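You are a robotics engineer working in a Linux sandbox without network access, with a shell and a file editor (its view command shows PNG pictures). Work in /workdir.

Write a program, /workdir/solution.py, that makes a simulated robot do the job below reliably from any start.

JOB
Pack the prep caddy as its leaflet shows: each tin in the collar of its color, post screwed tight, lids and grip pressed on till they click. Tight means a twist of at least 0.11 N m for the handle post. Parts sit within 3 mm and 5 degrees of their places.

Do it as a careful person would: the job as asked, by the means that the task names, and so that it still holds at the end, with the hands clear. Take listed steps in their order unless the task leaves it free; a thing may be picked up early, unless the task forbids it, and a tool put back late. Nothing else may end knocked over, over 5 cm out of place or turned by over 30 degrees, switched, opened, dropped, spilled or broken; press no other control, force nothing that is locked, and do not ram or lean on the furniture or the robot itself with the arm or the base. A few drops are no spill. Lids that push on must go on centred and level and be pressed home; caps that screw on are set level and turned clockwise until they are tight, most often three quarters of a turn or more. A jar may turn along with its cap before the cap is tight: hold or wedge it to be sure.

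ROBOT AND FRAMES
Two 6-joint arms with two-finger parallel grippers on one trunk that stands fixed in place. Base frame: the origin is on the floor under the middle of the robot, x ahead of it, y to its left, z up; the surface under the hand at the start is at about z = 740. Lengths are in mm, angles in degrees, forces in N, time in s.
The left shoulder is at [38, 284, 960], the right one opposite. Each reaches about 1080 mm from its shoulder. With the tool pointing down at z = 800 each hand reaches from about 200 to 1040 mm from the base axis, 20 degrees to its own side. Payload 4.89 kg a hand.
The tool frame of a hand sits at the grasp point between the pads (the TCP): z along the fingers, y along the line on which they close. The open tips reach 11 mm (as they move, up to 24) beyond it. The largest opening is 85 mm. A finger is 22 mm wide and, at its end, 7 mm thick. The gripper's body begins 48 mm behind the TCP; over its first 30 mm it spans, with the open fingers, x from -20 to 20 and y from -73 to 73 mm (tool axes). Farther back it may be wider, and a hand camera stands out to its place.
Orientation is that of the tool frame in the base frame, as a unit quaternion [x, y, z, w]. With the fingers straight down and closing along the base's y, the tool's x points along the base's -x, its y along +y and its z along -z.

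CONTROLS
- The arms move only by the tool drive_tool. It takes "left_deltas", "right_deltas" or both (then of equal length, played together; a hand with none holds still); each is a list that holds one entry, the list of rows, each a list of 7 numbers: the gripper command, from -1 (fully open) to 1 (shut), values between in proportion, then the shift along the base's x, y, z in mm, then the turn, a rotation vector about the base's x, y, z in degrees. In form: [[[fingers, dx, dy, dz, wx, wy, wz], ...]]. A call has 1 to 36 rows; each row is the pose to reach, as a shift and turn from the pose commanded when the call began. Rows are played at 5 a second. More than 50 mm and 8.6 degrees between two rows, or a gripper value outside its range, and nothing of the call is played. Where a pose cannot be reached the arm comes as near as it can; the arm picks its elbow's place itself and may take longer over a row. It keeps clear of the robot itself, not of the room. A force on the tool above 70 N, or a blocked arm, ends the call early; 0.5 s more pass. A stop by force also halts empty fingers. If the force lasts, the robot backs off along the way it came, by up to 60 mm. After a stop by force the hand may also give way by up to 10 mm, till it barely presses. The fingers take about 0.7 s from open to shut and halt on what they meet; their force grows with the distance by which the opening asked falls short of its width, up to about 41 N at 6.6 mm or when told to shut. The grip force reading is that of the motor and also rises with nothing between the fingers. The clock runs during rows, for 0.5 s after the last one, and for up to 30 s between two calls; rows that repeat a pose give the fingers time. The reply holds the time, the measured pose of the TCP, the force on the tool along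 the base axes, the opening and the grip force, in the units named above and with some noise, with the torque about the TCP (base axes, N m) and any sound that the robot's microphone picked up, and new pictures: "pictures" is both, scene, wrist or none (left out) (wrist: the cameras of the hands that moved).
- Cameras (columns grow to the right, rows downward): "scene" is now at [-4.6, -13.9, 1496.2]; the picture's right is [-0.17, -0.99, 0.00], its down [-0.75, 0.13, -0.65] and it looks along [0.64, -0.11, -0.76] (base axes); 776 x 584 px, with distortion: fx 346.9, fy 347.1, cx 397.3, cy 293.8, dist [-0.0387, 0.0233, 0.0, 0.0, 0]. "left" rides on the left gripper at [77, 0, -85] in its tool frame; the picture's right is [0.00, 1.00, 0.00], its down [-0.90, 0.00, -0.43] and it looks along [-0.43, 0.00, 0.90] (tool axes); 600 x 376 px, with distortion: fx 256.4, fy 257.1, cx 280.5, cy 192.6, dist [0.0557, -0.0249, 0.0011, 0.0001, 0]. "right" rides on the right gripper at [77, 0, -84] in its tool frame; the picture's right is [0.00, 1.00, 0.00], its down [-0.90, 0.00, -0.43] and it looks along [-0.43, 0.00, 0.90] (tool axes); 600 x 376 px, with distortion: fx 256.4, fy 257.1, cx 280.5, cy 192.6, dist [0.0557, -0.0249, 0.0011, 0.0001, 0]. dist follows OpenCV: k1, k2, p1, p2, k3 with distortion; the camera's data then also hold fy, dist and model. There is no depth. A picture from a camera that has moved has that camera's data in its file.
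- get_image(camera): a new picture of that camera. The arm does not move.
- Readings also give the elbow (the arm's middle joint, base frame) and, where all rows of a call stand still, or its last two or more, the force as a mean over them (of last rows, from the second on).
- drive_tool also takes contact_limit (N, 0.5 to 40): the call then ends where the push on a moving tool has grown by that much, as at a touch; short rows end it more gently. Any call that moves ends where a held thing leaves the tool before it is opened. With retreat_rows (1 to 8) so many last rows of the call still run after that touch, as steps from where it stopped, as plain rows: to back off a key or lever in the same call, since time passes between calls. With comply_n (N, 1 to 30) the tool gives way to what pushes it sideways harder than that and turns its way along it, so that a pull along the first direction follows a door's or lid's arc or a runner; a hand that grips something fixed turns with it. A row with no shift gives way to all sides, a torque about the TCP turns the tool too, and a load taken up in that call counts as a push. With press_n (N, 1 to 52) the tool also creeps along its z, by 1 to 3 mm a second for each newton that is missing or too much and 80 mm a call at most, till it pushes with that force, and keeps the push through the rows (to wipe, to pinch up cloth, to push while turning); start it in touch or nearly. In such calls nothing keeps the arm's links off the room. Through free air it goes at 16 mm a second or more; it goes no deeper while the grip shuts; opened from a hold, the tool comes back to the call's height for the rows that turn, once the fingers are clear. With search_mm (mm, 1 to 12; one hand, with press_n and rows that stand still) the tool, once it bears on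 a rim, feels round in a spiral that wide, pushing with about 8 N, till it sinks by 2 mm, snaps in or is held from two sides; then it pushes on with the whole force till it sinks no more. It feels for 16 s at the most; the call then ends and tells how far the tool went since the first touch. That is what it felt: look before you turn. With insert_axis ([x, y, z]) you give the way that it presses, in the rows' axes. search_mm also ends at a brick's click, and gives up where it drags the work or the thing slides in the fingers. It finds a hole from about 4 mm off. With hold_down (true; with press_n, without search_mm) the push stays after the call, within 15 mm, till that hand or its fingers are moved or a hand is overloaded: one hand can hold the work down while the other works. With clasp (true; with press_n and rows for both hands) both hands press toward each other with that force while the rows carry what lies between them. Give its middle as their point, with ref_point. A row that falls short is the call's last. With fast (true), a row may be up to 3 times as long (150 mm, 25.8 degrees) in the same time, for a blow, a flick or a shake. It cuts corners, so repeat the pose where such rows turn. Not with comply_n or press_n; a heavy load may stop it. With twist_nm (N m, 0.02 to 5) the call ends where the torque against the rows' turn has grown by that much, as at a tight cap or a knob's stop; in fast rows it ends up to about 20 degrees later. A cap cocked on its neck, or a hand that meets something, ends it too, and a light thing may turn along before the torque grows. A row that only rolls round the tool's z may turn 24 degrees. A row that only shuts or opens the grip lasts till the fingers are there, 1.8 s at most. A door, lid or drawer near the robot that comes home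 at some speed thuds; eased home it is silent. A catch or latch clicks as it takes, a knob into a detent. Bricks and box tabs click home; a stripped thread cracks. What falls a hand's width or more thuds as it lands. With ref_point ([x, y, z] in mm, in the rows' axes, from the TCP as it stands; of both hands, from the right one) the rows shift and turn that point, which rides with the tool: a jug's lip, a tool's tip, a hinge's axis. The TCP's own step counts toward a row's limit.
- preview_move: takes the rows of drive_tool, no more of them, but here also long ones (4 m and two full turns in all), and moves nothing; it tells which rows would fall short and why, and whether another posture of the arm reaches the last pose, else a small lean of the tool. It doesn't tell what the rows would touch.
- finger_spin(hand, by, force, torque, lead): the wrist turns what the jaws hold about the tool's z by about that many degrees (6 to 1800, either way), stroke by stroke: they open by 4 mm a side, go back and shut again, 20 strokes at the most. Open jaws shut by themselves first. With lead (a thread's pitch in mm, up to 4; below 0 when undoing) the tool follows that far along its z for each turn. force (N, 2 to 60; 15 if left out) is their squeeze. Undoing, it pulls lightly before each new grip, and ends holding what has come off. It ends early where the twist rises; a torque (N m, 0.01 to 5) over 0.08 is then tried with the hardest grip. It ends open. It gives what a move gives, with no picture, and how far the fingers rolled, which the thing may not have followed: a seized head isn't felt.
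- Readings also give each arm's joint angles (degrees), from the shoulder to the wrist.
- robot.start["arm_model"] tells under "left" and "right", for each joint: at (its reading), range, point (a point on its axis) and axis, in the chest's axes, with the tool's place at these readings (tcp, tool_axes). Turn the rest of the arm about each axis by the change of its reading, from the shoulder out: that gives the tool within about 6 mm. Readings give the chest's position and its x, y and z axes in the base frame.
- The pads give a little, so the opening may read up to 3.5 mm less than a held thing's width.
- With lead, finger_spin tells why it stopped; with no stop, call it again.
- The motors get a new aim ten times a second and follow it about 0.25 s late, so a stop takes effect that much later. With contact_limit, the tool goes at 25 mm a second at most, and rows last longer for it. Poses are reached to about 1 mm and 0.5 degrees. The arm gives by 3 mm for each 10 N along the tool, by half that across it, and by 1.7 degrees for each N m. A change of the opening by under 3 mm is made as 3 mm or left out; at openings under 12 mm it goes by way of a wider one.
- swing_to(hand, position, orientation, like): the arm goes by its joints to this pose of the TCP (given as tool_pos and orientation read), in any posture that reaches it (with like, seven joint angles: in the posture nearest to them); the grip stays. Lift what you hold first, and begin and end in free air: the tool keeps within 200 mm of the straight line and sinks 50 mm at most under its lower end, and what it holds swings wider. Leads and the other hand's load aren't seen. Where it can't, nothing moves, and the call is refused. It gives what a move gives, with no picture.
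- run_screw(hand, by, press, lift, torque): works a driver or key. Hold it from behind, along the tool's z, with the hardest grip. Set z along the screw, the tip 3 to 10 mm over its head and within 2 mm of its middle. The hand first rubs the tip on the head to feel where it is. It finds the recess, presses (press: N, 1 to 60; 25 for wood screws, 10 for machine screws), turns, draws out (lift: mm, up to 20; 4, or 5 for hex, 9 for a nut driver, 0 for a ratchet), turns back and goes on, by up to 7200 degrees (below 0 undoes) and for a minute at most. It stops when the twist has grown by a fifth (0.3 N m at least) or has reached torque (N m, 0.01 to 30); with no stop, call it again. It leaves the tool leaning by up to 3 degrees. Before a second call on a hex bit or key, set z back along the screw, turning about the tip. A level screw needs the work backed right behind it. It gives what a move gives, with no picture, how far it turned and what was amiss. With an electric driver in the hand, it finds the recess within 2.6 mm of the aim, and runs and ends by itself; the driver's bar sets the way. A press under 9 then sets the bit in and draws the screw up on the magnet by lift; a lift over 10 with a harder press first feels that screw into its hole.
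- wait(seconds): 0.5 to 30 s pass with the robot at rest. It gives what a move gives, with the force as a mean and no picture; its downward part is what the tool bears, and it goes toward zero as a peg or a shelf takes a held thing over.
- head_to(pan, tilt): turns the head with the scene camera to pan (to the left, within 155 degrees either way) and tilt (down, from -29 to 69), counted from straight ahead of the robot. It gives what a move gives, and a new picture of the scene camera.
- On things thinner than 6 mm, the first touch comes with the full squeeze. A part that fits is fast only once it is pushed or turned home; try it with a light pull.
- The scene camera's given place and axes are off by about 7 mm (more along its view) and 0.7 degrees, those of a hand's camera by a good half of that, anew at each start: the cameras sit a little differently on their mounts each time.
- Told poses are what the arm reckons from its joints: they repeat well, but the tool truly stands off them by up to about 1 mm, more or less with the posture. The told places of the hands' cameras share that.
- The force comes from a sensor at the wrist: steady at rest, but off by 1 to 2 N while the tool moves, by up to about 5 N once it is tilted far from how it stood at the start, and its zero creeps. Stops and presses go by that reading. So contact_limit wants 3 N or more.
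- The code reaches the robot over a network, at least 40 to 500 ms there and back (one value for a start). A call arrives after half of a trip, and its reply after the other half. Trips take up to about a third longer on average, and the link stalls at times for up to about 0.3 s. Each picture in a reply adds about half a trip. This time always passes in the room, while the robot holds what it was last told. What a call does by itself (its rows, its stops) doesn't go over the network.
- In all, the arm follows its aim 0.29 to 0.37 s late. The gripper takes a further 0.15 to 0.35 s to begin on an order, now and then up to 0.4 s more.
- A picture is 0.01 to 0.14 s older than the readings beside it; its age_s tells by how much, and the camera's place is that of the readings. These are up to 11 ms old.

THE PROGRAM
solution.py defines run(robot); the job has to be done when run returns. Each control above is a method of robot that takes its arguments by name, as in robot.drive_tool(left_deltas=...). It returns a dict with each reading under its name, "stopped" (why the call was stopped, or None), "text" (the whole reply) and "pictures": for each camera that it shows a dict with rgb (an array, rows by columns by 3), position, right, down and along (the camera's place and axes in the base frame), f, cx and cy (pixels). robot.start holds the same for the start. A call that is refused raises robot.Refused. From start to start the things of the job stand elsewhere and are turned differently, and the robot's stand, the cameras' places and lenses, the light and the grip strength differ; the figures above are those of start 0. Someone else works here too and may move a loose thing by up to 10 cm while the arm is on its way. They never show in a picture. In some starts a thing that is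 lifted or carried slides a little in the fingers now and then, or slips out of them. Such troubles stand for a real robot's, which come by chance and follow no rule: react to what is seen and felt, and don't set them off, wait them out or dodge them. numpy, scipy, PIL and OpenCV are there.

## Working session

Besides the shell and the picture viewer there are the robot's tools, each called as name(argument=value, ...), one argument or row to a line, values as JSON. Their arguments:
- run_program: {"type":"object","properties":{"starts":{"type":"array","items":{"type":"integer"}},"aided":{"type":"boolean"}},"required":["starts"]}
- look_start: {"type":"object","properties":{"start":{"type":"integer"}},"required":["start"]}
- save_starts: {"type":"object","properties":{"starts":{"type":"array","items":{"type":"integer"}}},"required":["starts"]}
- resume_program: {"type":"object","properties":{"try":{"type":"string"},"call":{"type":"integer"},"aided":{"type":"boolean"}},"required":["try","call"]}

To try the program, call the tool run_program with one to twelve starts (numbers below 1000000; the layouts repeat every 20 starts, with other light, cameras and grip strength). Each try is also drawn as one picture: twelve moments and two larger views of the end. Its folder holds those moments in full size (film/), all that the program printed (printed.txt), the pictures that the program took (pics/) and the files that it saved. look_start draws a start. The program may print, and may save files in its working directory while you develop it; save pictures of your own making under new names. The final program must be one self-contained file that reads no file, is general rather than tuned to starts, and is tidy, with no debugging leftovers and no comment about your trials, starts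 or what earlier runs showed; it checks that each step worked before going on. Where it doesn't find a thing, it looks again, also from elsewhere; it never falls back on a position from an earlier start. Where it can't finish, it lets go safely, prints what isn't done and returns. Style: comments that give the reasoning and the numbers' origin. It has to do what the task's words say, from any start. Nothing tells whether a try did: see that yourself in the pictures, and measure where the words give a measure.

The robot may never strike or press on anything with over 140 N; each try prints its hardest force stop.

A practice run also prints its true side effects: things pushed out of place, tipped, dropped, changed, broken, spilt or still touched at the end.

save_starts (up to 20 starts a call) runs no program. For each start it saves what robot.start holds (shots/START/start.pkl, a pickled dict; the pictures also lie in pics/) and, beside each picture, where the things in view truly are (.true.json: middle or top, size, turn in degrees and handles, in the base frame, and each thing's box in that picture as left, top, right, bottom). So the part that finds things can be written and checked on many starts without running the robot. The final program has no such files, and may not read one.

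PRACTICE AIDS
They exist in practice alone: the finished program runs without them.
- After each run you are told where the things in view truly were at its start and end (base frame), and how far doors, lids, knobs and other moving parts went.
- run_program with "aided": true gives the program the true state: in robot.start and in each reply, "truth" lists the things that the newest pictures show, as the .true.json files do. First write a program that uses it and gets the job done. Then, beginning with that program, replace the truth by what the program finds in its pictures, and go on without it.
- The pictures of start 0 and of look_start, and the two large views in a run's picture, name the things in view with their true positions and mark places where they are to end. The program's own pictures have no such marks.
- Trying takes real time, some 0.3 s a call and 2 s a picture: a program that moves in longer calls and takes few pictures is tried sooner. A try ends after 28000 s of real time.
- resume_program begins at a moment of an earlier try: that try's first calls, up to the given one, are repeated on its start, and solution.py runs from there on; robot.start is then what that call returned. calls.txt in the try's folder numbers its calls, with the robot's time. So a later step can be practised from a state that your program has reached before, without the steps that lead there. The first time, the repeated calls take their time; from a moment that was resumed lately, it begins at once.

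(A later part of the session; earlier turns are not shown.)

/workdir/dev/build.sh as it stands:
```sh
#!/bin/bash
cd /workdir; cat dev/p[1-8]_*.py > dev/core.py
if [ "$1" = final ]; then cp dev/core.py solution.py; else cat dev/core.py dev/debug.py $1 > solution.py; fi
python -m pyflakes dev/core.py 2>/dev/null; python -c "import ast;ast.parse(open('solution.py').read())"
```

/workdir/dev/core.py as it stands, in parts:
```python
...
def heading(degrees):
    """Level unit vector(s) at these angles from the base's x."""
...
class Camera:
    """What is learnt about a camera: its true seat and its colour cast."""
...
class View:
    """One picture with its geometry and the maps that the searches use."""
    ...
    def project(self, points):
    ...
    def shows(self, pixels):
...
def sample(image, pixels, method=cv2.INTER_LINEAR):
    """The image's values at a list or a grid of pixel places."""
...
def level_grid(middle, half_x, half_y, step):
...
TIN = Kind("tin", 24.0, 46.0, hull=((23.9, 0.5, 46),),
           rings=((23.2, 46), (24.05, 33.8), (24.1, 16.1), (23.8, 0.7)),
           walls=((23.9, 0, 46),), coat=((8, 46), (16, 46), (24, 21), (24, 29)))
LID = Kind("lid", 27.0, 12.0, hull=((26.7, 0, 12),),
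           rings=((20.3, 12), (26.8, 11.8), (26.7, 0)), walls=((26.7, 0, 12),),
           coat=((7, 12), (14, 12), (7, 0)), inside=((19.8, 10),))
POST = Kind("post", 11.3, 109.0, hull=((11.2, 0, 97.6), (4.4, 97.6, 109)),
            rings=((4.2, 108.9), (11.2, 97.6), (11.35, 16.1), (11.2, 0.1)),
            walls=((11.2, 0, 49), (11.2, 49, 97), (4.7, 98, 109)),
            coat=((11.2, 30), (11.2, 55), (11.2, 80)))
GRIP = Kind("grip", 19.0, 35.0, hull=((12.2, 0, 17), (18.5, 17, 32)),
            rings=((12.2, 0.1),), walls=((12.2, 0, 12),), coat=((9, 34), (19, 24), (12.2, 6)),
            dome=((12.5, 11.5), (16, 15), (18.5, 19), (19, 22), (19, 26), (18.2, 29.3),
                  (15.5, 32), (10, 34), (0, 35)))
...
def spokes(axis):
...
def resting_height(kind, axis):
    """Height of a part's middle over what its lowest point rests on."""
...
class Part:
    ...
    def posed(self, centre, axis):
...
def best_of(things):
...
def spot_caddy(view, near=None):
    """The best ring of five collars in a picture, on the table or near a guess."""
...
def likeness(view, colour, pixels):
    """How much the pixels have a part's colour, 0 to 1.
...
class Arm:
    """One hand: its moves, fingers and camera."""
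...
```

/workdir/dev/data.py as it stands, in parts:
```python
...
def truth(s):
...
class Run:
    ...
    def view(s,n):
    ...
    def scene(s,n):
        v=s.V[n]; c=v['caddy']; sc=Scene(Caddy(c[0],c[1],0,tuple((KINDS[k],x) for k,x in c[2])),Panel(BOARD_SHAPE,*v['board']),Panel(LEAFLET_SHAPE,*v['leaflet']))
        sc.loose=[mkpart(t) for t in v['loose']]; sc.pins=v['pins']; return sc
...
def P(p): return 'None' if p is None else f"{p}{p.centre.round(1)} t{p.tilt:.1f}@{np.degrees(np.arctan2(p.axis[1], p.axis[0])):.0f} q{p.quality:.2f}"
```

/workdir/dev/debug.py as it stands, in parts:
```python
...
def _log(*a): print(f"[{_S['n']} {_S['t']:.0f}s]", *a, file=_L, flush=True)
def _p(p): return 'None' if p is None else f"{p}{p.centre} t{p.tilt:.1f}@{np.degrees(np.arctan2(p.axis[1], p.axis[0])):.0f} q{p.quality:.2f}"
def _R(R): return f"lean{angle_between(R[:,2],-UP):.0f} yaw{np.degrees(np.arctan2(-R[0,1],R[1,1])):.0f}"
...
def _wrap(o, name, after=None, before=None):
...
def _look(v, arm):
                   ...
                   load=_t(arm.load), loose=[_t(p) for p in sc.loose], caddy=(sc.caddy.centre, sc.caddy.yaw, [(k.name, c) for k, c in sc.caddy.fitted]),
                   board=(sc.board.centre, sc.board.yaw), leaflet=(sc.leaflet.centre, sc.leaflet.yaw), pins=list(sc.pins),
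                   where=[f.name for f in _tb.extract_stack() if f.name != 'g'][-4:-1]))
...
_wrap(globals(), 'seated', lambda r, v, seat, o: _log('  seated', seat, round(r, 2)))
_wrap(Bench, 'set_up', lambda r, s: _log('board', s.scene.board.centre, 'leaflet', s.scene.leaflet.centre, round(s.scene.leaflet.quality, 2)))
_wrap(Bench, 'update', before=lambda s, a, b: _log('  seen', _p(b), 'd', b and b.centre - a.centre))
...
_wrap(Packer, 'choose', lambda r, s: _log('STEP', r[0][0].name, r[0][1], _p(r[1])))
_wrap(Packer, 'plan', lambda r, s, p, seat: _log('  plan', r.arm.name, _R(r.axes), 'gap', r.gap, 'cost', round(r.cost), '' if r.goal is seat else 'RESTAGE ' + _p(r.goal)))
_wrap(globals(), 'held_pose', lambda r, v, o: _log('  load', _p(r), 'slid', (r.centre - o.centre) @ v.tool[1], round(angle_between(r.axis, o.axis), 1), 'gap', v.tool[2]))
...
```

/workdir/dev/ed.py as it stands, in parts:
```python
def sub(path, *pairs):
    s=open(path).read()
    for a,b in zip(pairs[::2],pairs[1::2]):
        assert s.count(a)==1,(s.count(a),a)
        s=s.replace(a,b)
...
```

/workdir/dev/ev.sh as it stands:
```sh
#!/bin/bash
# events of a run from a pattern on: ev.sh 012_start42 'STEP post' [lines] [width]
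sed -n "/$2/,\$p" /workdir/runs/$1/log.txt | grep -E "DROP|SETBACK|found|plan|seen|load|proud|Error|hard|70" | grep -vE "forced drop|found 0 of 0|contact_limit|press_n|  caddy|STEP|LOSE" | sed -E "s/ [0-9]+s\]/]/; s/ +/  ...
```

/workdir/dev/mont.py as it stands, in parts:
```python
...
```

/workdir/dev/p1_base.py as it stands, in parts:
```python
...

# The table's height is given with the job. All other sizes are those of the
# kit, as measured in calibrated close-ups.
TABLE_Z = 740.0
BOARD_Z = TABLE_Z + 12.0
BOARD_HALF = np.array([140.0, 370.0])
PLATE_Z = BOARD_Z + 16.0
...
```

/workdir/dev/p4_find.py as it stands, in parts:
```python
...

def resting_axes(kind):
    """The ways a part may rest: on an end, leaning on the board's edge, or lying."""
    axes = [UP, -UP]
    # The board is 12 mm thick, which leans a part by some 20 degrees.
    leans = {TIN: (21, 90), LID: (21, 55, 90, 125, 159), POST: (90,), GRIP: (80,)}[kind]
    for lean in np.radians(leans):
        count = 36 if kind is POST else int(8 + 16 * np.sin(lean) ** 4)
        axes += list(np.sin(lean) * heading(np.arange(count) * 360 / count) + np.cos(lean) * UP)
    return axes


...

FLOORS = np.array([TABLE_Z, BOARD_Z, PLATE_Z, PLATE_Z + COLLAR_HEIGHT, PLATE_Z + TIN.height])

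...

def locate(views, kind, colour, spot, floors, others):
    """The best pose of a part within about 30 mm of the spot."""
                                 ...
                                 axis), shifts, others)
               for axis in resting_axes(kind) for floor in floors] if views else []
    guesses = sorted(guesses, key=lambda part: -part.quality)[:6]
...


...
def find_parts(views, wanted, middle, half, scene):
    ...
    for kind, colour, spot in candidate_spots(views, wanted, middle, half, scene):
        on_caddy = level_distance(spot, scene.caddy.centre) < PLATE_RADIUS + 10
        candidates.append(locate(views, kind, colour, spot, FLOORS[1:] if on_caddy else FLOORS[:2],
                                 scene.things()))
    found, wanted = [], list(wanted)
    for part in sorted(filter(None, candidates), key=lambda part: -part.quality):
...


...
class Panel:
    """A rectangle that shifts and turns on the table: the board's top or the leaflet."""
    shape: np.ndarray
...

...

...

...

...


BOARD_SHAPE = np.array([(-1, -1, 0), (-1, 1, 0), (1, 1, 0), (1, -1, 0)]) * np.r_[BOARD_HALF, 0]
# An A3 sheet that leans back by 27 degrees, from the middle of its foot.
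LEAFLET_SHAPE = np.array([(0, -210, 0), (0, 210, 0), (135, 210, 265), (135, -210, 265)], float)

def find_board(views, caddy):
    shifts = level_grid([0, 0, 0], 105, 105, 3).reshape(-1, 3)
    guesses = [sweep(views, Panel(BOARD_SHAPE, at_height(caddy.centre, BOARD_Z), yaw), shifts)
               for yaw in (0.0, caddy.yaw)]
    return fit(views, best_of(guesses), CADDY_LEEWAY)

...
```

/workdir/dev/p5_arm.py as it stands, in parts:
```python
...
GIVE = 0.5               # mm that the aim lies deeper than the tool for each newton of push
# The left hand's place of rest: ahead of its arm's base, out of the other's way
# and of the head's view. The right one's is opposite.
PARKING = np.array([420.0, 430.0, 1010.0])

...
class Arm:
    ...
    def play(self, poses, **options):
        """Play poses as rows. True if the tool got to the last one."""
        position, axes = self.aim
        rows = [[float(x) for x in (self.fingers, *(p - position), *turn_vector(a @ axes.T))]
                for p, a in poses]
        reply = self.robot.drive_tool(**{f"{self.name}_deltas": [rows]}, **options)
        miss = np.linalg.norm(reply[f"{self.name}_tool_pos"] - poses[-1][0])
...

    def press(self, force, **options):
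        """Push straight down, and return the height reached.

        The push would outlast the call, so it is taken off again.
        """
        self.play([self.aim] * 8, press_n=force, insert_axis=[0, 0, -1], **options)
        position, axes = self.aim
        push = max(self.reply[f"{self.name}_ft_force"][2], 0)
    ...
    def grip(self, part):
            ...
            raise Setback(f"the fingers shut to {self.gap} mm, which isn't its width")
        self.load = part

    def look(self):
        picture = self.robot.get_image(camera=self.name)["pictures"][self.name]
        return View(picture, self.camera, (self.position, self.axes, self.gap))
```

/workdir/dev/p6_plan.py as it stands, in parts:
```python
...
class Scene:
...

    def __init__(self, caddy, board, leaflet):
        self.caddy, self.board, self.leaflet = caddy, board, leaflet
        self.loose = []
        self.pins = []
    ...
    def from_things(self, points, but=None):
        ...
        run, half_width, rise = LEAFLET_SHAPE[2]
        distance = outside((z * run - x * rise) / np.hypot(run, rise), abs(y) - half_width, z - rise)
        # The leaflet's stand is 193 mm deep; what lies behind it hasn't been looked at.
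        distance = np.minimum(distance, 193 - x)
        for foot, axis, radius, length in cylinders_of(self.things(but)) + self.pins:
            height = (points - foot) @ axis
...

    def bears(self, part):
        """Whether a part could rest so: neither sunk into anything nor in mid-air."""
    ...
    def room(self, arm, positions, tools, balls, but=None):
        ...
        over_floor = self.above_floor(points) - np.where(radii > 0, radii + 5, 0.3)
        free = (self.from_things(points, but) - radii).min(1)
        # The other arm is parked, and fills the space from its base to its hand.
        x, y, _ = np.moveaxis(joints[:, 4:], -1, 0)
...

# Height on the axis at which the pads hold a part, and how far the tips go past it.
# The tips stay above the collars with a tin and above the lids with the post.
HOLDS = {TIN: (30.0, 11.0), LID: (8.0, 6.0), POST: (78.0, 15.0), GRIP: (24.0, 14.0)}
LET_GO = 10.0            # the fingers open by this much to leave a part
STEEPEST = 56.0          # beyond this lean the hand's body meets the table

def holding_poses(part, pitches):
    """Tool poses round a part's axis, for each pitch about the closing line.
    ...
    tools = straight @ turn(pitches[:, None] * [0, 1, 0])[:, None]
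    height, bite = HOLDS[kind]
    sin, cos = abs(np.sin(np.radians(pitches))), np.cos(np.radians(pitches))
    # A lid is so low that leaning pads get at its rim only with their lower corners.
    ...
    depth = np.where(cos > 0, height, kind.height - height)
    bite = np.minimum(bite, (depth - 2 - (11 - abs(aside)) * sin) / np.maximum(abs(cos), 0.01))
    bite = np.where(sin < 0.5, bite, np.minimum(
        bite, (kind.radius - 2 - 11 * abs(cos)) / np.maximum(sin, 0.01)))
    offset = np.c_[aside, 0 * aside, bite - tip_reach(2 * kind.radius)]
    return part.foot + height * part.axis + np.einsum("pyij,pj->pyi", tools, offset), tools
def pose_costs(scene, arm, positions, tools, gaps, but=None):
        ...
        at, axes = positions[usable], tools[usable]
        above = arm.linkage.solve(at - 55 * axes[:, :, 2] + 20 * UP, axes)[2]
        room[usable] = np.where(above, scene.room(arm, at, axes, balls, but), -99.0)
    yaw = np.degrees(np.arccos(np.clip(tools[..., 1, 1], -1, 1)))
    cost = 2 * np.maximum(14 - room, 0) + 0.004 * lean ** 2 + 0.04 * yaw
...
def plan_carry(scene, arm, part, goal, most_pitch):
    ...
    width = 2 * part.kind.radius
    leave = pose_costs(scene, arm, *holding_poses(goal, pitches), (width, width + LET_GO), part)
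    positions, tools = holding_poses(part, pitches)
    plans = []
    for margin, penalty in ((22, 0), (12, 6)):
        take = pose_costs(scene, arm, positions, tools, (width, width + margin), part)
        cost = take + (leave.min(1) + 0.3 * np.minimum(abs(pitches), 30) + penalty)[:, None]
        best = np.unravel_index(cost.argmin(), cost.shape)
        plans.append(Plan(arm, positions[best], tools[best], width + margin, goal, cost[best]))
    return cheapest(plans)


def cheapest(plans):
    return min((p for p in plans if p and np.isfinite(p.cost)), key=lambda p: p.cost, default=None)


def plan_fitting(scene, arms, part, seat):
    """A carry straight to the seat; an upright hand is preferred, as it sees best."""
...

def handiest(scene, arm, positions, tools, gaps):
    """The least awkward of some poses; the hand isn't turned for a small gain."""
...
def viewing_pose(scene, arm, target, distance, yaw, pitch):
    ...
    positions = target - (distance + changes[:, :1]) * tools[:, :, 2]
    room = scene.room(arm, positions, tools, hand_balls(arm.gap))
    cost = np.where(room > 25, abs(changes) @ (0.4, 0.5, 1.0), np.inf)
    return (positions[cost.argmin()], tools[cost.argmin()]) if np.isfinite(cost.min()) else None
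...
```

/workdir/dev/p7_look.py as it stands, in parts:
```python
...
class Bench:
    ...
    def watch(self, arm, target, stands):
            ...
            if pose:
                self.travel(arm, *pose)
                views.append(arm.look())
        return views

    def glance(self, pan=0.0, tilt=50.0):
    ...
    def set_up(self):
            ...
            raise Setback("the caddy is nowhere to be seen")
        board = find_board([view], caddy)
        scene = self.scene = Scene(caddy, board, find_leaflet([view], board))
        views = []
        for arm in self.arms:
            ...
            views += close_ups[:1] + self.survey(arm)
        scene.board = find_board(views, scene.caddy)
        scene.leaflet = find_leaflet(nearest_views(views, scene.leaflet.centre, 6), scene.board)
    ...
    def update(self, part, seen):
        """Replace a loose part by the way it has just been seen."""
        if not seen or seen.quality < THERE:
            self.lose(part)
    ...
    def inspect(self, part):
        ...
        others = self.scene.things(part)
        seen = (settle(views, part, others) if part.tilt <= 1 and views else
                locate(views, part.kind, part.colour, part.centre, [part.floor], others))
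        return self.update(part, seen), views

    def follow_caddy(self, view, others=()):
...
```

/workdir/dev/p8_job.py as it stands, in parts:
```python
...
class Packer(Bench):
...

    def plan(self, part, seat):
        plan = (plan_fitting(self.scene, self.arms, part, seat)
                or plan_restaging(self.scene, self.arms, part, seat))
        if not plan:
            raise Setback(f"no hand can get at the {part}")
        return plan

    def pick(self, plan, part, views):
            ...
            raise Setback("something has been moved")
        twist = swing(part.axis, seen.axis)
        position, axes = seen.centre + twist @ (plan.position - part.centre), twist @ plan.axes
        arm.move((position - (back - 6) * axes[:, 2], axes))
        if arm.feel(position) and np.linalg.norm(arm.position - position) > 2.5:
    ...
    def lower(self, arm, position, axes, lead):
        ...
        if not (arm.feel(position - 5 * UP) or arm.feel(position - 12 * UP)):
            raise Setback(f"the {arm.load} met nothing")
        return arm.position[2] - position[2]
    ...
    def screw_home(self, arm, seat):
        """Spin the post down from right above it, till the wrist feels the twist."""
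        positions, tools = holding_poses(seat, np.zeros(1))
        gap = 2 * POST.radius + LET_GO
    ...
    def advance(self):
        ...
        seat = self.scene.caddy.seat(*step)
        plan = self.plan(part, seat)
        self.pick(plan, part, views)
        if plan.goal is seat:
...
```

View /tmp/a.png

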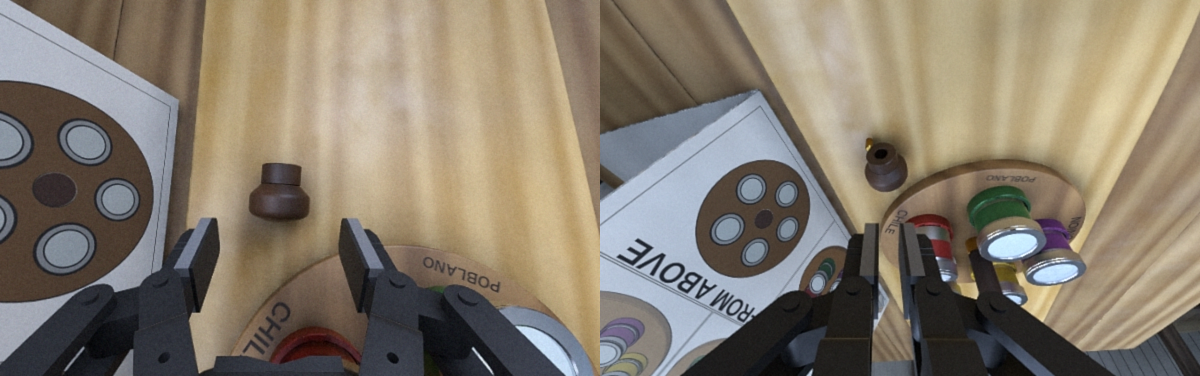

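```bash
cd /workdir && cat > /tmp/e.py <<'E'
import sys; sys.path.insert(0,'dev')
from ed import sub
sub('dev/p4_find.py','''def resting_axes(kind):
    """The ways a part may rest: on an end, leaning on the board's edge, or lying."""
    axes = [UP, -UP]
    # The board is 12 mm thick, which leans a part by some 20 degrees.
    leans = {TIN: (21, 90), LID: (21, 55, 90, 125, 159), POST: (90,), GRIP: (80,)}[kind]
    for lean in np.radians(leans):
        count = 36 if kind is POST else int(8 + 16 * np.sin(lean) ** 4)
''','''def resting_axes(kind, anyhow):
    """The ways a part may rest: on an end, on the board's edge, lying, or leaning anyhow."""
    axes = [UP, -UP]
    # The board is 12 mm thick, which leans a part by some 20 degrees.
    leans = {TIN: (21, 90), LID: (21, 159), POST: (90,), GRIP: (72, 100)}[kind]
    if anyhow:
        leans = np.arange(0, 180, 11.25 if kind is POST else 22.5)[1:]
    for lean in np.radians(leans):
        count = int(36 * np.sin(lean) if kind is POST else 8 + 16 * np.sin(lean) ** 4)
''','def locate(views, kind, colour, spot, floors, others):','def locate(views, kind, colour, spot, floors, others, anyhow):',
'in resting_axes(kind) for','in resting_axes(kind, anyhow) for',
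'''        on_caddy = level_distance(spot, scene.caddy.centre) < PLATE_RADIUS + 10
        candidates.append(locate(views, kind, colour, spot, FLOORS[1:] if on_caddy else FLOORS[:2],
                                 scene.things()))
''','''        on_caddy = level_distance(spot, scene.caddy.centre) < PLATE_RADIUS + 20
        # The last one or two may have fallen and be leaning on something.
        candidates.append(locate(views, kind, colour, spot, FLOORS[1:] if on_caddy else FLOORS[:2],
                                 scene.things(), anyhow=len(wanted) < 3))
''','''FLOORS = np.array([TABLE_Z, BOARD_Z, PLATE_Z, PLATE_Z + COLLAR_HEIGHT, PLATE_Z + TIN.height])''',
'''FLOORS = np.array([TABLE_Z, BOARD_Z, PLATE_Z, PLATE_Z + COLLAR_HEIGHT, BOARD_Z + TIN.height,
                   PLATE_Z + TIN.height])''',
"on the table: the board's top or the leaflet","on the level: table, board or leaflet",
'''BOARD_SHAPE = np.array([(-1, -1, 0), (-1, 1, 0), (1, 1, 0), (1, -1, 0)]) * np.r_[BOARD_HALF, 0]
''','''SQUARE = np.array([(-1, -1, 0), (-1, 1, 0), (1, 1, 0), (1, -1, 0)])
''','''def find_board(views, caddy):
    shifts = level_grid([0, 0, 0], 105, 105, 3).reshape(-1, 3)
    guesses = [sweep(views, Panel(BOARD_SHAPE, at_height(caddy.centre, BOARD_Z), yaw), shifts)
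               for yaw in (0.0, caddy.yaw)]
''','''def find_top(views, half, height, caddy):
    """The board or the table under the caddy."""
    shifts = level_grid([0, 0, 0], 105, 105, 3).reshape(-1, 3)
    middle = at_height(caddy.centre, height)
    guesses = [sweep(views, Panel(SQUARE * [*half, 0], middle, yaw), shifts)
               for yaw in (0.0, (caddy.yaw + 90) % 180 - 90)]
''')
sub('dev/p1_base.py','''BOARD_Z = TABLE_Z + 12.0
''','''TABLE_HALF = np.array([400.0, 700.0])
BOARD_Z = TABLE_Z + 12.0
''','''All other sizes are those of the
# kit, as measured in calibrated close-ups.''','''All other sizes are those of the
# furniture and the kit, as measured in calibrated pictures.''')
sub('dev/p5_arm.py','''# The left hand's place of rest: ahead of its arm's base, out of the other's way
# and of the head's view. The right one's is opposite.
PARKING = np.array([420.0, 430.0, 1010.0])''','''# The left hand's place of rest: out of the other's way and of the head's view,
# with its arm no wider than its base. The right one's is opposite.
PARKING = np.array([410.0, 350.0, 1040.0])''')
sub('dev/p6_plan.py','''    def __init__(self, caddy, board, leaflet):
        self.caddy, self.board, self.leaflet = caddy, board, leaflet
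''','''    def __init__(self, caddy, board, leaflet, table):
        self.caddy, self.board, self.leaflet, self.table = caddy, board, leaflet, table
''','''        distance = outside((z * run - x * rise) / np.hypot(run, rise), abs(y) - half_width, z - rise)
        # The leaflet's stand is 193 mm deep; what lies behind it hasn't been looked at.
        distance = np.minimum(distance, 193 - x)
''','''        distance = outside((z * run - x * rise) / np.hypot(run, rise), abs(y) - half_width, z - rise)
''','''    def bears(self, part):''','''    def from_walls(self, points):
        """The table stands in a corner: a wall on its right, and one behind with a sill."""
        x, y, z = np.moveaxis(self.table.local(points), -1, 0)
        # The sill stands out by 100 mm at most, from 385 to 420 mm above the table.
        sill = outside(TABLE_HALF[0] - 100 - x, abs(z - 400) - 40)
        return np.minimum(np.minimum(TABLE_HALF[0] - x, TABLE_HALF[1] + y), sill)

    def bears(self, part):''',
'''        free = (self.from_things(points, but) - radii).min(1)
''','''        # The head places the walls to 15 mm. The forearm's ends stand out by 100 mm.
        free = (np.minimum(self.from_things(points, but), self.from_walls(points) - 15) - radii).min(1)
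        free = np.minimum(free, self.from_walls(joints[:, 3:5]).min(1) - 115)
''','''        above = arm.linkage.solve(at - 55 * axes[:, :, 2] + 20 * UP, axes)[2]
        room[usable] = np.where(above, scene.room(arm, at, axes, balls, but), -99.0)
''','''        above = at - 55 * axes[:, :, 2] + 20 * UP
        room[usable] = np.minimum(scene.room(arm, at, axes, balls, but),
                                  scene.room(arm, above, axes, balls[:1], but))
''','hand_balls(arm.gap))\n    cost = np.where(room > 25','hand_balls(FULL_GAP))\n    cost = np.where(room > 25')
sub('dev/p7_look.py','''        board = find_board([view], caddy)
        scene = self.scene = Scene(caddy, board, find_leaflet([view], board))
''','''        board = find_top([view], BOARD_HALF, BOARD_Z, caddy)
        scene = self.scene = Scene(caddy, board, find_leaflet([view], board),
                                   find_top([view], TABLE_HALF, TABLE_Z, caddy))
''','find_board(views, scene.caddy)','find_top(views, BOARD_HALF, BOARD_Z, scene.caddy)',
'''                self.travel(arm, *pose)
''','''                self.travel(arm, *pose)
                if arm.gap < FULL_GAP / 2 and not arm.in_hand:
                    arm.open_to(FULL_GAP)       # shut fingers would hide the middle
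''','''        seen = (settle(views, part, others) if part.tilt <= 1 and views else
                locate(views, part.kind, part.colour, part.centre, [part.floor], others))
        return self.update(part, seen), views
''','''        seen = settle(views, part, others)
        if part.tilt > 1:
            anew = locate(views, part.kind, part.colour, part.centre, [part.floor], others, True)
            seen = best_of([seen, anew or seen])
        return self.update(part, seen), views
''','if not seen or seen.quality < THERE','if seen.quality < THERE')
sub('dev/p8_job.py','''        twist = swing(part.axis, seen.axis)
        position, axes = seen.centre + twist @ (plan.position - part.centre), twist @ plan.axes
''','''        position, axes = plan.position + seen.centre - part.centre, plan.axes
''')
sub('dev/p5_arm.py','''        self.load = part

''','''        self.load = part
        # The pads have centred it and turned it square to themselves.
        self.in_hand = part.posed(self.in_hand.centre * [1, 0, 1], self.in_hand.axis * [1, 0, 1])

''')
sub('dev/debug.py',"pins=list(sc.pins),","pins=list(sc.pins), table=(sc.table.centre, sc.table.yaw),","round(s.scene.leaflet.quality, 2)))","round(s.scene.leaflet.quality, 2), 'table', s.scene.table.centre - s.scene.board.centre, round(s.scene.table.yaw, 1), round(s.scene.table.quality, 2)))")
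sub('dev/data.py',"Panel(BOARD_SHAPE,*v['board']),Panel(LEAFLET_SHAPE,*v['leaflet']))","Panel(SQUARE*[*BOARD_HALF,0],*v['board']),Panel(LEAFLET_SHAPE,*v['leaflet']),Panel(SQUARE*[*TABLE_HALF,0],*v.get('table',(v['board'][0]-[30,0,12],0.0))))")
open('dev/data.py','a').write('''def head(d,k=1):
    f=sorted(glob.glob(d+'/pics/*scene.png'))[k]; j=json.load(open(f[:-3]+'json')); return View(dict(j,rgb=cv2.imread(f)[...,::-1].copy()),Camera())
''')
E
python /tmp/e.py; dev/build.sh dev/xdrop.py; cat dev/tplan.py
cat > /tmp/a.py <<'E'
import sys,re; sys.path.insert(0,'dev')
from data import *
for d in sorted(glob.glob('runs/009_*')+glob.glob('runs/010_*')):
    v=head(d); c=spot_caddy(v); t=find_top([v],TABLE_HALF,TABLE_Z,c); b=[x for x in truth(int(d[-2:])) if 'board' in x['name']][0]['centre']
    print((t.centre-b)[:2].round(),round(t.yaw,1),round(t.quality,2),round(c.quality,2),end='; ')
E
python /tmp/a.py
```

```text
from data import *
class Rb: pass
def mkscene(s):
    T=truth(s); post=[t for t in T if 'post' in t['name']][0]; c=at_height(np.array(post['centre'])+[-85,160,0],PLATE_Z)
    sc=Scene(Caddy(c,180.),None,None); sc.board=Panel(BOARD_SHAPE,at_height(c,BOARD_Z)); sc.leaflet=Panel(LEAFLET_SHAPE,at_height(c+[150,0,0],TABLE_Z))
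    for t in T:
        n=t['name'].split()[-1]
        if n=='leaflet': sc.leaflet.centre=at_height(np.array(t['centre'])-[95,0,0],TABLE_Z)
        if n not in NAMES: continue
        p=np.array(t['centre']); d=abs(p-c)[:2]-BOARD_HALF; o=np.zeros(3); o[d.argmax()]=np.sign((p-c)[d.argmax()])
        a=np.radians(t['tilt']); sc.loose.append(Part(*NAMES[n],p,np.sin(a)*o+np.cos(a)*UP))
    return sc
def desc(pl,part):
    f=lambda R:f"l{angle_between(R[:,2],-UP):.0f}y{np.degrees(np.arctan2(-R[0,1],R[1,1])):.0f}"
    return f"{pl.arm.name[0]}:{f(pl.axes)} g{pl.gap:.0f} c{pl.cost:.0f}"
if __name__=='__main__':
  for s in range(20):
    r=Rb(); r.start=pickle.load(open(f'shots/{s}/start.pkl','rb')); arms=[Arm(r,'left'),Arm(r,'right')]; sc=mkscene(s); o=[]; t0=time.time()
    if s==0: print(arms[1].linkage.solve(np.array([[720,-30.7,960.6]]),downward(0,45)[None])[0],'[26.1, 33.4, 0.0, 96.2, 171.4, 108.1, 19.3]')
    for job in [(TIN,c) for c in COLOURS]+[(LID,c) for c in COLOURS]+[(POST,None),(GRIP,None)]:
        seat=sc.caddy.seat(*job); part=[p for p in sc.loose if (p.kind,p.colour)==(seat.kind,seat.colour)][0]; txt=f'{part}(T{part.tilt:.0f})'
        for i in range(4):
            pl=plan_fitting(sc,arms,part,seat)
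            if pl: txt+=' '+desc(pl,part); break
            pl=plan_restaging(sc,arms,part,seat)
            if not pl: txt+=' NOPLAN'; break
            txt+=' via '+desc(pl,part)+str((pl.goal.centre-sc.caddy.centre).round()); k=sc.loose.index(part); sc.loose[k]=part=pl.goal
        if not pl or pl.cost>45 or 'via' in txt or pl.arm.side*(part.centre[1]-sc.caddy.centre[1])<0: o.append(txt)
        sc.loose.remove(part); sc.caddy.fitted+=(job,)
    print(s,round(time.time()-t0,1),'; '.join(o))
[-23.  -2.] 1.1 0.5 0.41; [-30. -15.] -0.2 0.52 0.48; [-48.   3.] 0.7 0.33 0.43; [-47. -16.] -0.1 0.41 0.51; [-22.  -1.] 0.5 0.36 0.41; [-20.  -6.] -0.5 0.55 0.46; [-8. -8.] -0.0 0.54 0.45; [-31. -16.] -0.2 0.32 0.44; [-23.   1.] 0.2 0.5 0.44; [-25.   2.] 0.6 0.48 0.47; [-16.  15.] 0.3 0.29 0.52; [-23.   9.] 0.2 0.36 0.41; [-21. -19.] -0.1 0.6 0.38; 
```

```bash
cd /workdir && grep -c from_walls dev/p6_plan.py && cat > /tmp/e.py <<'E'
import sys; sys.path.insert(0,'dev')
from ed import sub
sub('dev/p6_plan.py','''    bite = np.minimum(bite, (depth - 2 - (11 - abs(aside)) * sin) / np.maximum(abs(cos), 0.01))
    bite = np.where(sin < 0.5, bite, np.minimum(
        bite, (kind.radius - 2 - 11 * abs(cos)) / np.maximum(sin, 0.01)))
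''','''    standing = (depth - 2 - (11 - abs(aside)) * sin) / np.maximum(abs(cos), 0.5)
    lying = (kind.radius - 2 - 11 * abs(cos)) / np.maximum(sin, 0.5)
    bite = np.where(abs(cos) > 0.5, np.minimum(bite, standing), bite)
    bite = np.where(sin > 0.5, np.minimum(bite, lying), bite)
''')
sub('dev/p7_look.py','''        scene.board = find_top(views''','''        # The head's error in placing the caddy is its error in placing the table, too.
        scene.table.centre += np.clip(scene.caddy.centre - caddy.centre, -25, 25)
        scene.board = find_top(views''')
sub('dev/tplan.py',"None,None); sc.board=Panel(BOARD_SHAPE,","None,None,Panel(SQUARE*[*TABLE_HALF,0],at_height(c-[30,0,0],TABLE_Z))); sc.board=Panel(SQUARE*[*BOARD_HALF,0],")
E
python /tmp/e.py; dev/build.sh dev/xdrop.py
cat > dev/tmc.py <<'E'
from tplan import *
rng=np.random.default_rng(int(sys.argv[1])); from collections import Counter; C=Counter()
for it in range(int(sys.argv[2])):
    s=int(rng.integers(20)); r=Rb(); r.start=pickle.load(open(f'shots/{s}/start.pkl','rb')); arms=[Arm(r,'right'),Arm(r,'left')]; sc=mkscene(s)
    kind,tilt=[(TIN,90),(TIN,180),(LID,180),(POST,90),(GRIP,72),(GRIP,100)][it%6]
    k=rng.choice([i for i,x in enumerate(STEPS) if x[0] is kind])
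    for job in STEPS[:k+1]:
        seat=sc.caddy.seat(*job); part=[p for p in sc.loose if (p.kind,p.colour)==(seat.kind,seat.colour)][0]; sc.loose.remove(part)
    sc.caddy.fitted=STEPS[:k]
    while True:
        a=np.sin(np.radians(tilt))*heading(rng.uniform(0,360))+np.cos(np.radians(tilt))*UP; t=rng.random()*.6; p=part.centre*(1-t)+t*seat.centre+rng.normal(0,70,3)
        q=part.posed(at_height(p,(TABLE_Z if sc.beyond_board(p)>0 else BOARD_Z)+(resting_height(kind,a) if kind is not GRIP else 18)),a); pts=part_balls(q)[:,:3]
        if sc.from_things(pts).min()>0 and (kind is GRIP or sc.above_floor(pts).min()>-1) and sc.from_walls(pts).min()>0: break
    sc.loose.append(q); part=q; n=0
    for i in range(4):
        pl=plan_fitting(sc,arms,part,seat)
        if pl: break
        pl=plan_restaging(sc,arms,part,seat); n+=1
        if not pl: break
        sc.loose[-1]=part=pl.goal
    C[kind.name,tilt,n if pl else 'NO']+=1
    if not pl: print(s,P(q),(q.centre-sc.caddy.centre)[:2].round(),'free',sc.from_things(pts,q).min().round(),n)
print(sorted(C.items(),key=str))
E
python dev/tplan.py | cut -c1-230 | awk 'NF>2' & python dev/tmc.py 1 120; wait
```

```text
3
[[ 26.15  33.38   0.    96.23 171.53 108.16  19.14]] [26.1, 33.4, 0.0, 96.2, 171.4, 108.1, 19.3]
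2 6.1 white tin(T88) via l:l18y-1 g70 c65[ 80. 300.   8.] l:l45y-60 g70 c54
5 8.9 red tin(T88) via l:l2y-0 g70 c53[-200.  220.   -4.] l:l45y60 g70 c53
7 8.4 purple tin(T90) via l:l0y-0 g70 c53[-200.  240.   -4.] l:l45y60 g70 c51
9 7.9 white tin(T90) via l:l8y-0 g70 c58[ 40. 280.   8.] l:l45y-60 g70 c53
11 9.0 white tin(T92) via l:l2y-0 g70 c53[-200.  320.   -4.] l:l45y60 g70 c53
12 2.9 white tin(T92) l:l47y90 g70 c53
17 3.0 white tin(T90) l:l45y90 g70 c53
4 lid[815.9 -81.4 758. ] t180.0@135 q0.00 [  43. -136.] free 4.0 1
18 post[ 837.8 -229.9  763.3] t90.0@-1 q0.00 [  65. -185.] free 15.0 1
3 grip[ 600.7 -176.6  770. ] t100.0@-143 q0.00 [ -22. -132.] free 1.0 1
14 grip[ 864. -148.  770.] t72.0@-132 q0.00 [  91. -103.] free 7.0 1
8 post[ 729.8 -246.1  763.3] t90.0@98 q0.00 [  57. -251.] free 8.0 1
18 post[ 901.3 -224.4  763.3] t90.0@-76 q0.00 [ 128. -179.] free 14.0 1
11 lid[ 732.9 -146.5  758. ] t180.0@-141 q0.00 [ 110. -102.] free 9.0 1
19 grip[859.6 -48.6 770. ] t72.0@-47 q0.00 [137.  -4.] free 3.0 1
9 post[ 666.1 -182.1  763.3] t90.0@-176 q0.00 [  43. -137.] free 15.0 1
16 grip[820.1 -85.5 770. ] t72.0@15 q0.00 [  47. -140.] free 16.0 1
[(('grip', 100, 'NO'), 1), (('grip', 100, 0), 7), (('grip', 100, 1), 12), (('grip', 72, 'NO'), 3), (('grip', 72, 0), 12), (('grip', 72, 1), 5), (('lid', 180, 'NO'), 2), (('lid', 180, 1), 18), (('post', 90, 'NO'), 4), (('post', 90, 0), 11), (('post', 90, 1), 5), (('tin', 180, 1), 20), (('tin', 90, 0), 12), (('tin', 90, 1), 8)]
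```

```bash
cd /workdir && cat > /tmp/e.py <<'E'
import sys; sys.path.insert(0,'dev')
from ed import sub
sub('dev/p6_plan.py','''# Height on the axis at which the pads hold a part, and how far the tips go past it.
# The tips stay above the collars with a tin and above the lids with the post.
HOLDS = {TIN: (30.0, 11.0), LID: (8.0, 6.0), POST: (78.0, 15.0), GRIP: (24.0, 14.0)}
''','''# Heights on the axis at which the pads hold a part, the best first, and how far the
# tips go past. They stay above the collars with a tin and above the lids with the post.
HOLDS = {TIN: (30.0,), LID: (8.0,), POST: (78.0, 50.0, 26.0), GRIP: (24.0,)}
BITES = {TIN: 11.0, LID: 6.0, POST: 15.0, GRIP: 14.0}
''','def holding_poses(part, pitches):','def holding_poses(part, height, pitches):','''    height, bite = HOLDS[kind]
''','','np.minimum(bite, standing), bite)','np.minimum(BITES[kind], standing), BITES[kind])',
'''    leave = pose_costs(scene, arm, *holding_poses(goal, pitches), (width, width + LET_GO), part)
    positions, tools = holding_poses(part, pitches)
    plans = []
    for margin, penalty in ((22, 0), (12, 6)):
        take = pose_costs(scene, arm, positions, tools, (width, width + margin), part)
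        cost = take + (leave.min(1) + 0.3 * np.minimum(abs(pitches), 30) + penalty)[:, None]
        best = np.unravel_index(cost.argmin(), cost.shape)
        plans.append(Plan(arm, positions[best], tools[best], width + margin, goal, cost[best]))
    return cheapest(plans)
''','''    plans = []
    for height in HOLDS[part.kind]:
        leave = pose_costs(scene, arm, *holding_poses(goal, height, pitches),
                           (width, width + LET_GO), part)
        positions, tools = holding_poses(part, height, pitches)
        for margin, penalty in ((22, 0), (12, 6), (7, 16)):
            take = pose_costs(scene, arm, positions, tools, (width, width + margin), part)
            cost = take + (leave.min(1) + 0.3 * np.minimum(abs(pitches), 30) + penalty)[:, None]
            best = np.unravel_index(cost.argmin(), cost.shape)
            plans.append(Plan(arm, positions[best], tools[best], width + margin, goal, cost[best]))
        if cheapest(plans):
            break
    return cheapest(plans)
''','''def handiest(scene''','''def way_out(scene, part):
    """The level shift that gives a hemmed-in part most room; a lying one would roll sideways."""
    ways = heading(np.arange(0.0, 360.0, 30.0))
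    if 45 < part.tilt < 135:
        ways = unit(at_height(part.axis, 0)) * [[1], [-1]]
    points = part_balls(part)[:, :3] + 3 * UP + ways[:, None, None] * np.c_[10:60:10][..., None]
    free = scene.from_things(points, part).min(2)
    # The board's edge is in the way too, if the part lies beside it.
    free += np.minimum(scene.above_floor(points).min(2), 0) * 10
    return 50 * ways[(free[:, -1] + 3 * np.minimum(free.min(1), 0)).argmax()]


def handiest(scene''')
sub('dev/p5_arm.py','''    def press(self, force, **options):
        """Push straight down, and return the height reached.
''','''    def press(self, force, shift=np.zeros(3), **options):
        """Push straight down, moving along by the shift, and return the height reached.
''','''        self.play([self.aim] * 8, press_n=force, insert_axis=[0, 0, -1], **options)
''','''        position, axes = self.aim
        poses = [(position + t * shift, axes) for t in eased(8 + int(np.linalg.norm(shift) / 5))]
        self.play(poses, press_n=force, insert_axis=[0, 0, -1], **options)
''')
sub('dev/p8_job.py','''    def plan(self, part, seat):
        plan = (plan_fitting(self.scene, self.arms, part, seat)
                or plan_restaging(self.scene, self.arms, part, seat))
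        if not plan:
            raise Setback(f"no hand can get at the {part}")
        return plan
''','''    def drag_clear(self, part):
        """Slide a part that the fingers can't get round into the open, with a tip on its top."""
        arm = self.busy
        shift = way_out(self.scene, part)
        self.lose(part)
        top = min(part.kind.height / 2 / max(abs(part.axis[2]), 0.01),
                  part.kind.radius / max(np.hypot(*part.axis[:2]), 0.01))
        position, axes = pressing_pose(self.scene, arm, part.centre + top * UP)
        arm.open_to(0)
        self.travel(arm, position + 50 * UP, axes)
        self.lower(arm, position, axes, 10)
        arm.press(5, shift)
        arm.back_off(45)
''','holding_poses(seat, np.zeros(1))','holding_poses(seat, HOLDS[POST][0], np.zeros(1))',
'''        plan = self.plan(part, seat)
''','''        plan = (plan_fitting(self.scene, self.arms, part, seat)
                or plan_restaging(self.scene, self.arms, part, seat))
        if not plan:
            return self.drag_clear(part)
''','raise Setback(f"the {arm.load} met nothing")','raise Setback("nothing was met on the way down")')
sub('dev/debug.py','''_wrap(Packer, 'plan', lambda r, s, p, seat: _log('  plan', r.arm.name, _R(r.axes), 'gap', r.gap, 'cost', round(r.cost), '' if r.goal is seat else 'RESTAGE ' + _p(r.goal)))''',
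'''_wrap(Packer, 'pick', before=lambda s, r, p, v: _log('  plan', r.arm.name, _R(r.axes), 'gap', r.gap, 'cost', round(r.cost), '' if r.goal.quality == 0 else 'RESTAGE ' + _p(r.goal)))
_wrap(globals(), 'way_out', lambda r, *a: _log('  plan DRAG', r))''')
E
python /tmp/e.py
cat > dev/mkresume.py <<'E'
# mkresume.py 012_start40 post '{"post":4,"grip":4}' -> builds solution.py for resume_program, prints the call
from data import *
import re,os
r=Run(sys.argv[1]); L=open(r.dir+'/log.txt').read(); n=int(re.search(r'\[(\d+) \d+s\] STEP '+sys.argv[2],L).group(1))
m=min(k for k in r.V if k>n); v=r.V[m]; cams={x['cam']:(x['seat'],x['cast']) for x in r.V.values()}
np.set_printoptions(precision=4)
S=repr({k:v[k] for k in ('loose','caddy','board','leaflet','pins','cam')}|{'cams':cams}).replace('array','np.array')
open('/tmp/xres.py','w').write(open('dev/xdrop.py').read()+f'''
_D.update(tin=0,lid=0,post=0,grip=0); _D.update({sys.argv[3]}); _X={S}
def _set_up(s):
    K={{k.name:k for k in (TIN,LID,POST,GRIP)}}; v=_X; c=v['caddy']
    s.scene=Scene(Caddy(c[0],c[1],0,tuple((K[k],x) for k,x in c[2])),Panel(SQUARE*[*BOARD_HALF,0],*v['board']),Panel(LEAFLET_SHAPE,*v['leaflet']),Panel(SQUARE*[*TABLE_HALF,0],v['board'][0]-[30,0,12]))
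    s.scene.loose=[Part(K[t[0]],*t[1:]) for t in v['loose']]; s.scene.pins=v['pins'] or [(p.foot,UP,5.,14.) for p in s.scene.loose if p.kind is POST]
    for a in s.arms: a.camera.seat,a.camera.cast=v['cams'][a.name]
    s.busy=min(s.arms,key=lambda a:a.position[2]); s.ready=True
    s.park(max(s.arms,key=lambda a:a.position[2]))
Bench.set_up=_set_up
''')
os.system('dev/build.sh /tmp/xres.py'); print('call',n)
E
dev/build.sh; python dev/tmc.py 1 120 | tail -9 | cut -c1-100; python dev/mkresume.py 010_start43 post '{"post":5,"grip":5}'
```

```text
Still running in the background as job /tmp/bash_jobs.1000/069510d9fcc0 (pid 4938).
```

```bash
cat /tmp/bash_jobs.1000/069510d9fcc0/std*; cd /workdir
```

```text
4 lid[815.9 -81.4 758. ] t180.0@135 q0.00 [  43. -136.] free 4.0 1
3 grip[ 600.7 -176.6  770. ] t100.0@-143 q0.00 [ -22. -132.] free 1.0 1
14 grip[ 864. -148.  770.] t72.0@-132 q0.00 [  91. -103.] free 7.0 1
11 lid[ 732.9 -146.5  758. ] t180.0@-141 q0.00 [ 110. -102.] free 9.0 1
19 grip[859.6 -48.6 770. ] t72.0@-47 q0.00 [137.  -4.] free 3.0 1
[(('grip', 100, 'NO'), 1), (('grip', 100, 0), 7), (('grip', 100, 1), 12), (('grip', 72, 'NO'), 2), (
call 274
```

resume_program(
  try="010_start43",
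  call=274,
  aided=true,
)

```text
start 43: the program ran to its end; ended at 2953 s after 729 calls; force stops 0; side effects: none; picture: runs/013_start43/film.png
truly, at the start (base frame, mm): tin of diced onion middle [576.0, 347.0, 769.0], turned -89.0 degrees; tin of diced poblano middle [690.0, 146.0, 775.0], turned -77.0 degrees; tin of diced chile middle [687.0, 344.0, 769.0], turned -24.0 degrees; tin of white beans middle [720.0, 222.0, 775.0], turned 31.0 degrees; tin of minced garlic middle [569.0, 159.0, 775.0], turned -73.0 degrees; window lid middle [521.0, -200.0, 758.0], turned -178.0 degrees; window lid middle [489.0, -377.0, 758.0], turned -92.0 degrees; window lid middle [774.0, -361.0, 754.0], turned -63.0 degrees; window lid middle [630.0, -303.0, 758.0], turned 118.0 degrees; window lid middle [692.0, -383.0, 758.0], turned -176.0 degrees; handle post middle [708.0, -205.0, 806.0], turned -90.0 degrees; ball grip middle [653.0, -202.0, 769.0], turned 34.0 degrees; prep caddy middle [623.0, -45.0, 767.0], turned -90.0 degrees; bamboo prep board middle [623.0, -45.0, 752.0], turned -90.0 degrees; caddy leaflet middle [881.0, -88.0, 873.0], turned -91.0 degrees
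truly, at the end (base frame, mm): tin of diced onion middle [558.0, -45.0, 791.0], turned -89.0 degrees; tin of diced poblano middle [603.0, -107.0, 791.0], turned -77.0 degrees; tin of diced chile middle [677.0, -84.0, 791.0], turned -25.0 degrees; tin of white beans middle [677.0, -6.0, 791.0], turned 30.0 degrees; tin of minced garlic middle [604.0, 18.0, 791.0], turned -73.0 degrees; window lid middle [677.0, -6.0, 811.0], turned -176.0 degrees; window lid middle [558.0, -45.0, 811.0], turned -92.0 degrees; window lid middle [677.0, -84.0, 811.0], turned -77.0 degrees; window lid middle [604.0, 18.0, 811.0], turned 118.0 degrees; window lid middle [603.0, -107.0, 811.0], turned -179.0 degrees; handle post middle [623.0, -45.0, 823.0], turned -83.0 degrees; ball grip middle [433.0, 222.0, 757.0], turned 93.0 degrees
Not done: the grip.
```

```bash
cd /workdir; dev/ev.sh 013_start43 'DROP post' 400 100 | grep -vE "seen|load|proud" | head -48; tail -1 runs/013_start43/log.txt
```

```text
[12] DROP post [625.3 -48.5 932.3]
[21] found 1 of 1 in 3 post[633.6 -66. 822.5] t0.0@-133 q0.58
[23] plan right lean0 yaw-0 gap 44.6 cost 0 
[46] plan right lean0 yaw-45 gap 60.0 cost 4 
[54] DROP grip [622.1 -44.8 939.5]
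[62] found 1 of 1 in 3 grip[ 716.1 -165. 766.7] t71.0@-94 q0.57
[68] plan right lean56 yaw-95 gap 60.0 cost 32 
[76] DROP grip [ 714.2 -179.4 937.6]
[85] found 0 of 1 in 3 
[95] found 0 of 1 in 3 
[101] found 0 of 1 in 3 
[107] found 0 of 1 in 3 
[132] found 0 of 1 in 12 
[140] found 0 of 1 in 3 
[147] found 0 of 1 in 3 
[157] found 0 of 1 in 3 
[163] found 0 of 1 in 3 
[169] found 0 of 1 in 3 
[194] found 0 of 1 in 12 
[202] found 0 of 1 in 3 
[209] found 1 of 1 in 3 grip[ 626.7 -253.2 775.7] t22.7@63 q0.48
[215] plan right lean45 yaw0 gap 60.0 cost 52 RESTAGE grip[ 601. -267.4 771. ] t90.0@180 q0.61
[234] plan right lean44 yaw-1 gap 60.0 cost 27 
[242] DROP grip [ 618.1 -110.5 935.3]
[250] found 0 of 1 in 3 
[260] found 1 of 1 in 3 grip[ 531.9 -346.6 768.6] t74.1@-170 q0.65
[266] plan right lean27 yaw9 gap 60.0 cost 29 
[274] DROP grip [ 574.7 -198. 933.3]
[282] found 1 of 1 in 3 grip[442.9 -86.3 757.5] t180.0@113 q0.46
[288] plan right lean38 yaw30 gap 60.0 cost 59 RESTAGE grip[401. -87.4 759. ] t90.0@120 q0.55
[307] plan right lean50 yaw117 gap 60.0 cost 29 
[315] DROP grip [404.2 -80.2 937.6]
[323] found 1 of 1 in 3 grip[622. 3.8 840. ] t35.8@-26 q0.30
[330] found 0 of 1 in 3 
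[340] found 1 of 1 in 3 grip[431.5 220.6 757.5] t0.0@118 q0.32
[346] found 1 of 1 in 3 grip[431.2 222.9 754.7] t2.7@-96 q0.33
[352] found 1 of 1 in 3 grip[430.5 222. 757.5] t0.0@-170 q0.35
[358] found 1 of 1 in 3 grip[430.9 220.6 757.5] t0.0@-125 q0.28
[365] found 0 of 1 in 3 
[390] found 1 of 1 in 12 grip[433.5 223.7 763.1] t157.4@179 q0.28
[396] found 1 of 1 in 3 grip[433.4 222.4 759. ] t90.0@-88 q0.26
[404] found 1 of 1 in 3 grip[431.6 221.5 757.5] t0.0@-114 q0.32
[410] found 1 of 1 in 3 grip[430.6 221.1 757.5] t0.0@83 q0.28
[417] found 0 of 1 in 3 
[428] found 1 of 1 in 3 grip[431.3 221.8 757.5] t0.0@-59 q0.32
[434] found 1 of 1 in 3 grip[430.6 220.9 757.5] t0.0@153 q0.28
[440] found 1 of 1 in 3 grip[430.6 221.7 757.5] t0.0@-143 q0.34
[446] found 1 of 1 in 3 grip[430.9 221.1 757.5] t0.0@-168 q0.28
[729 2953s] END cpu 679 pics 297
```

```bash
cd /workdir && cat > /tmp/a.py <<'E'
import sys,re; sys.path.insert(0,'dev')
from data import *
r=Run('013_start43'); ims=[]
for n,x in r.V.items():
    if not (76<n<135 or 242<n<251 or 330<n<347): continue
    T=[t for t in x['truth'] if 'grip' in t['name']]
    if not T: continue
    t=T[0]; v=r.view(n); c=np.array(t['centre']); u=v.project(c).astype(int)
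    if not v.shows(u[None].astype(float))[0]: print(n,'hidden',end='; '); continue
    px=v.project(c+9*spokes(UP)); print(n,t['centre'],t['tilt'],np.median(sample(v.tones,px)-v.neutral,axis=0),likeness(v,'brown',px).mean().round(2))
    g=np.stack(np.meshgrid(np.arange(600),np.arange(376)),-1).astype(float); L=(likeness(v,'brown',g)*255).astype(np.uint8)
    cut=lambda im:cv2.resize(np.pad(im,((40,40),(40,40),(0,0)))[u[1]:u[1]+80,u[0]:u[0]+80],None,fx=1.75,fy=1.75,interpolation=cv2.INTER_CUBIC)
    ims.append(np.vstack([cut(v.rgb),cut(np.dstack([L]*3))]))
cv2.imwrite('/tmp/a.png',np.hstack(ims[-12:])[...,::-1])
E
python /tmp/a.py
```

```text
81 [633.0, -264.0, 769.0] 180 [ 0.13 -0.03  0.06] 0.11
83 [633.0, -264.0, 769.0] 180 [-0.19 -0.03  0.05] 0.16
85 [633.0, -264.0, 769.0] 180 [ 0.14 -0.07  0.12] 0.12
87 [633.0, -264.0, 769.0] 180 [-0.09  0.13 -0.21] 0.05
91 [633.0, -264.0, 769.0] 180 [-0.54  0.16 -0.06] 0.9
93 [633.0, -264.0, 769.0] 180 [-0.19  0.09 -0.07] 0.5
95 [633.0, -264.0, 769.0] 180 [-0.46  0.2  -0.18] 0.8
97 [633.0, -264.0, 769.0] 180 [ 0.12  0.09 -0.18] 0.0
99 [633.0, -264.0, 769.0] 180 [ 0.02  0.13 -0.24] 0.0
101 [633.0, -264.0, 769.0] 180 [ 0.06  0.12 -0.21] 0.0
103 hidden; 105 hidden; 107 hidden; 109 hidden; 111 [633.0, -264.0, 769.0] 180 [0.05 0.   0.02] 0.02
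113 [633.0, -264.0, 769.0] 180 [ 0.07 -0.04  0.06] 0.0
115 [633.0, -264.0, 769.0] 180 [ 0.28 -0.02  0.02] 0.0
117 [633.0, -264.0, 769.0] 180 [ 0.19  0.09 -0.13] 0.0
119 hidden; 122 hidden; 124 hidden; 126 hidden; 128 hidden; 130 hidden; 132 hidden; 246 hidden; 248 hidden; 250 [533.0, -347.0, 769.0] 71 [-0.01  0.12 -0.13] 0.0
332 hidden; 336 [433.0, 222.0, 757.0] 72 [-0.41  0.14 -0.06] 0.8
338 [433.0, 222.0, 757.0] 72 [-0.09  0.13 -0.16] 0.27
340 [433.0, 222.0, 757.0] 72 [-0.44  0.15 -0.03] 0.99
342 [433.0, 222.0, 757.0] 72 [-0.16  0.12 -0.07] 0.44
344 [433.0, 222.0, 757.0] 72 [-0.37  0.2  -0.08] 1.0
346 [433.0, 222.0, 757.0] 72 [-0.56  0.2  -0.08] 1.0
```

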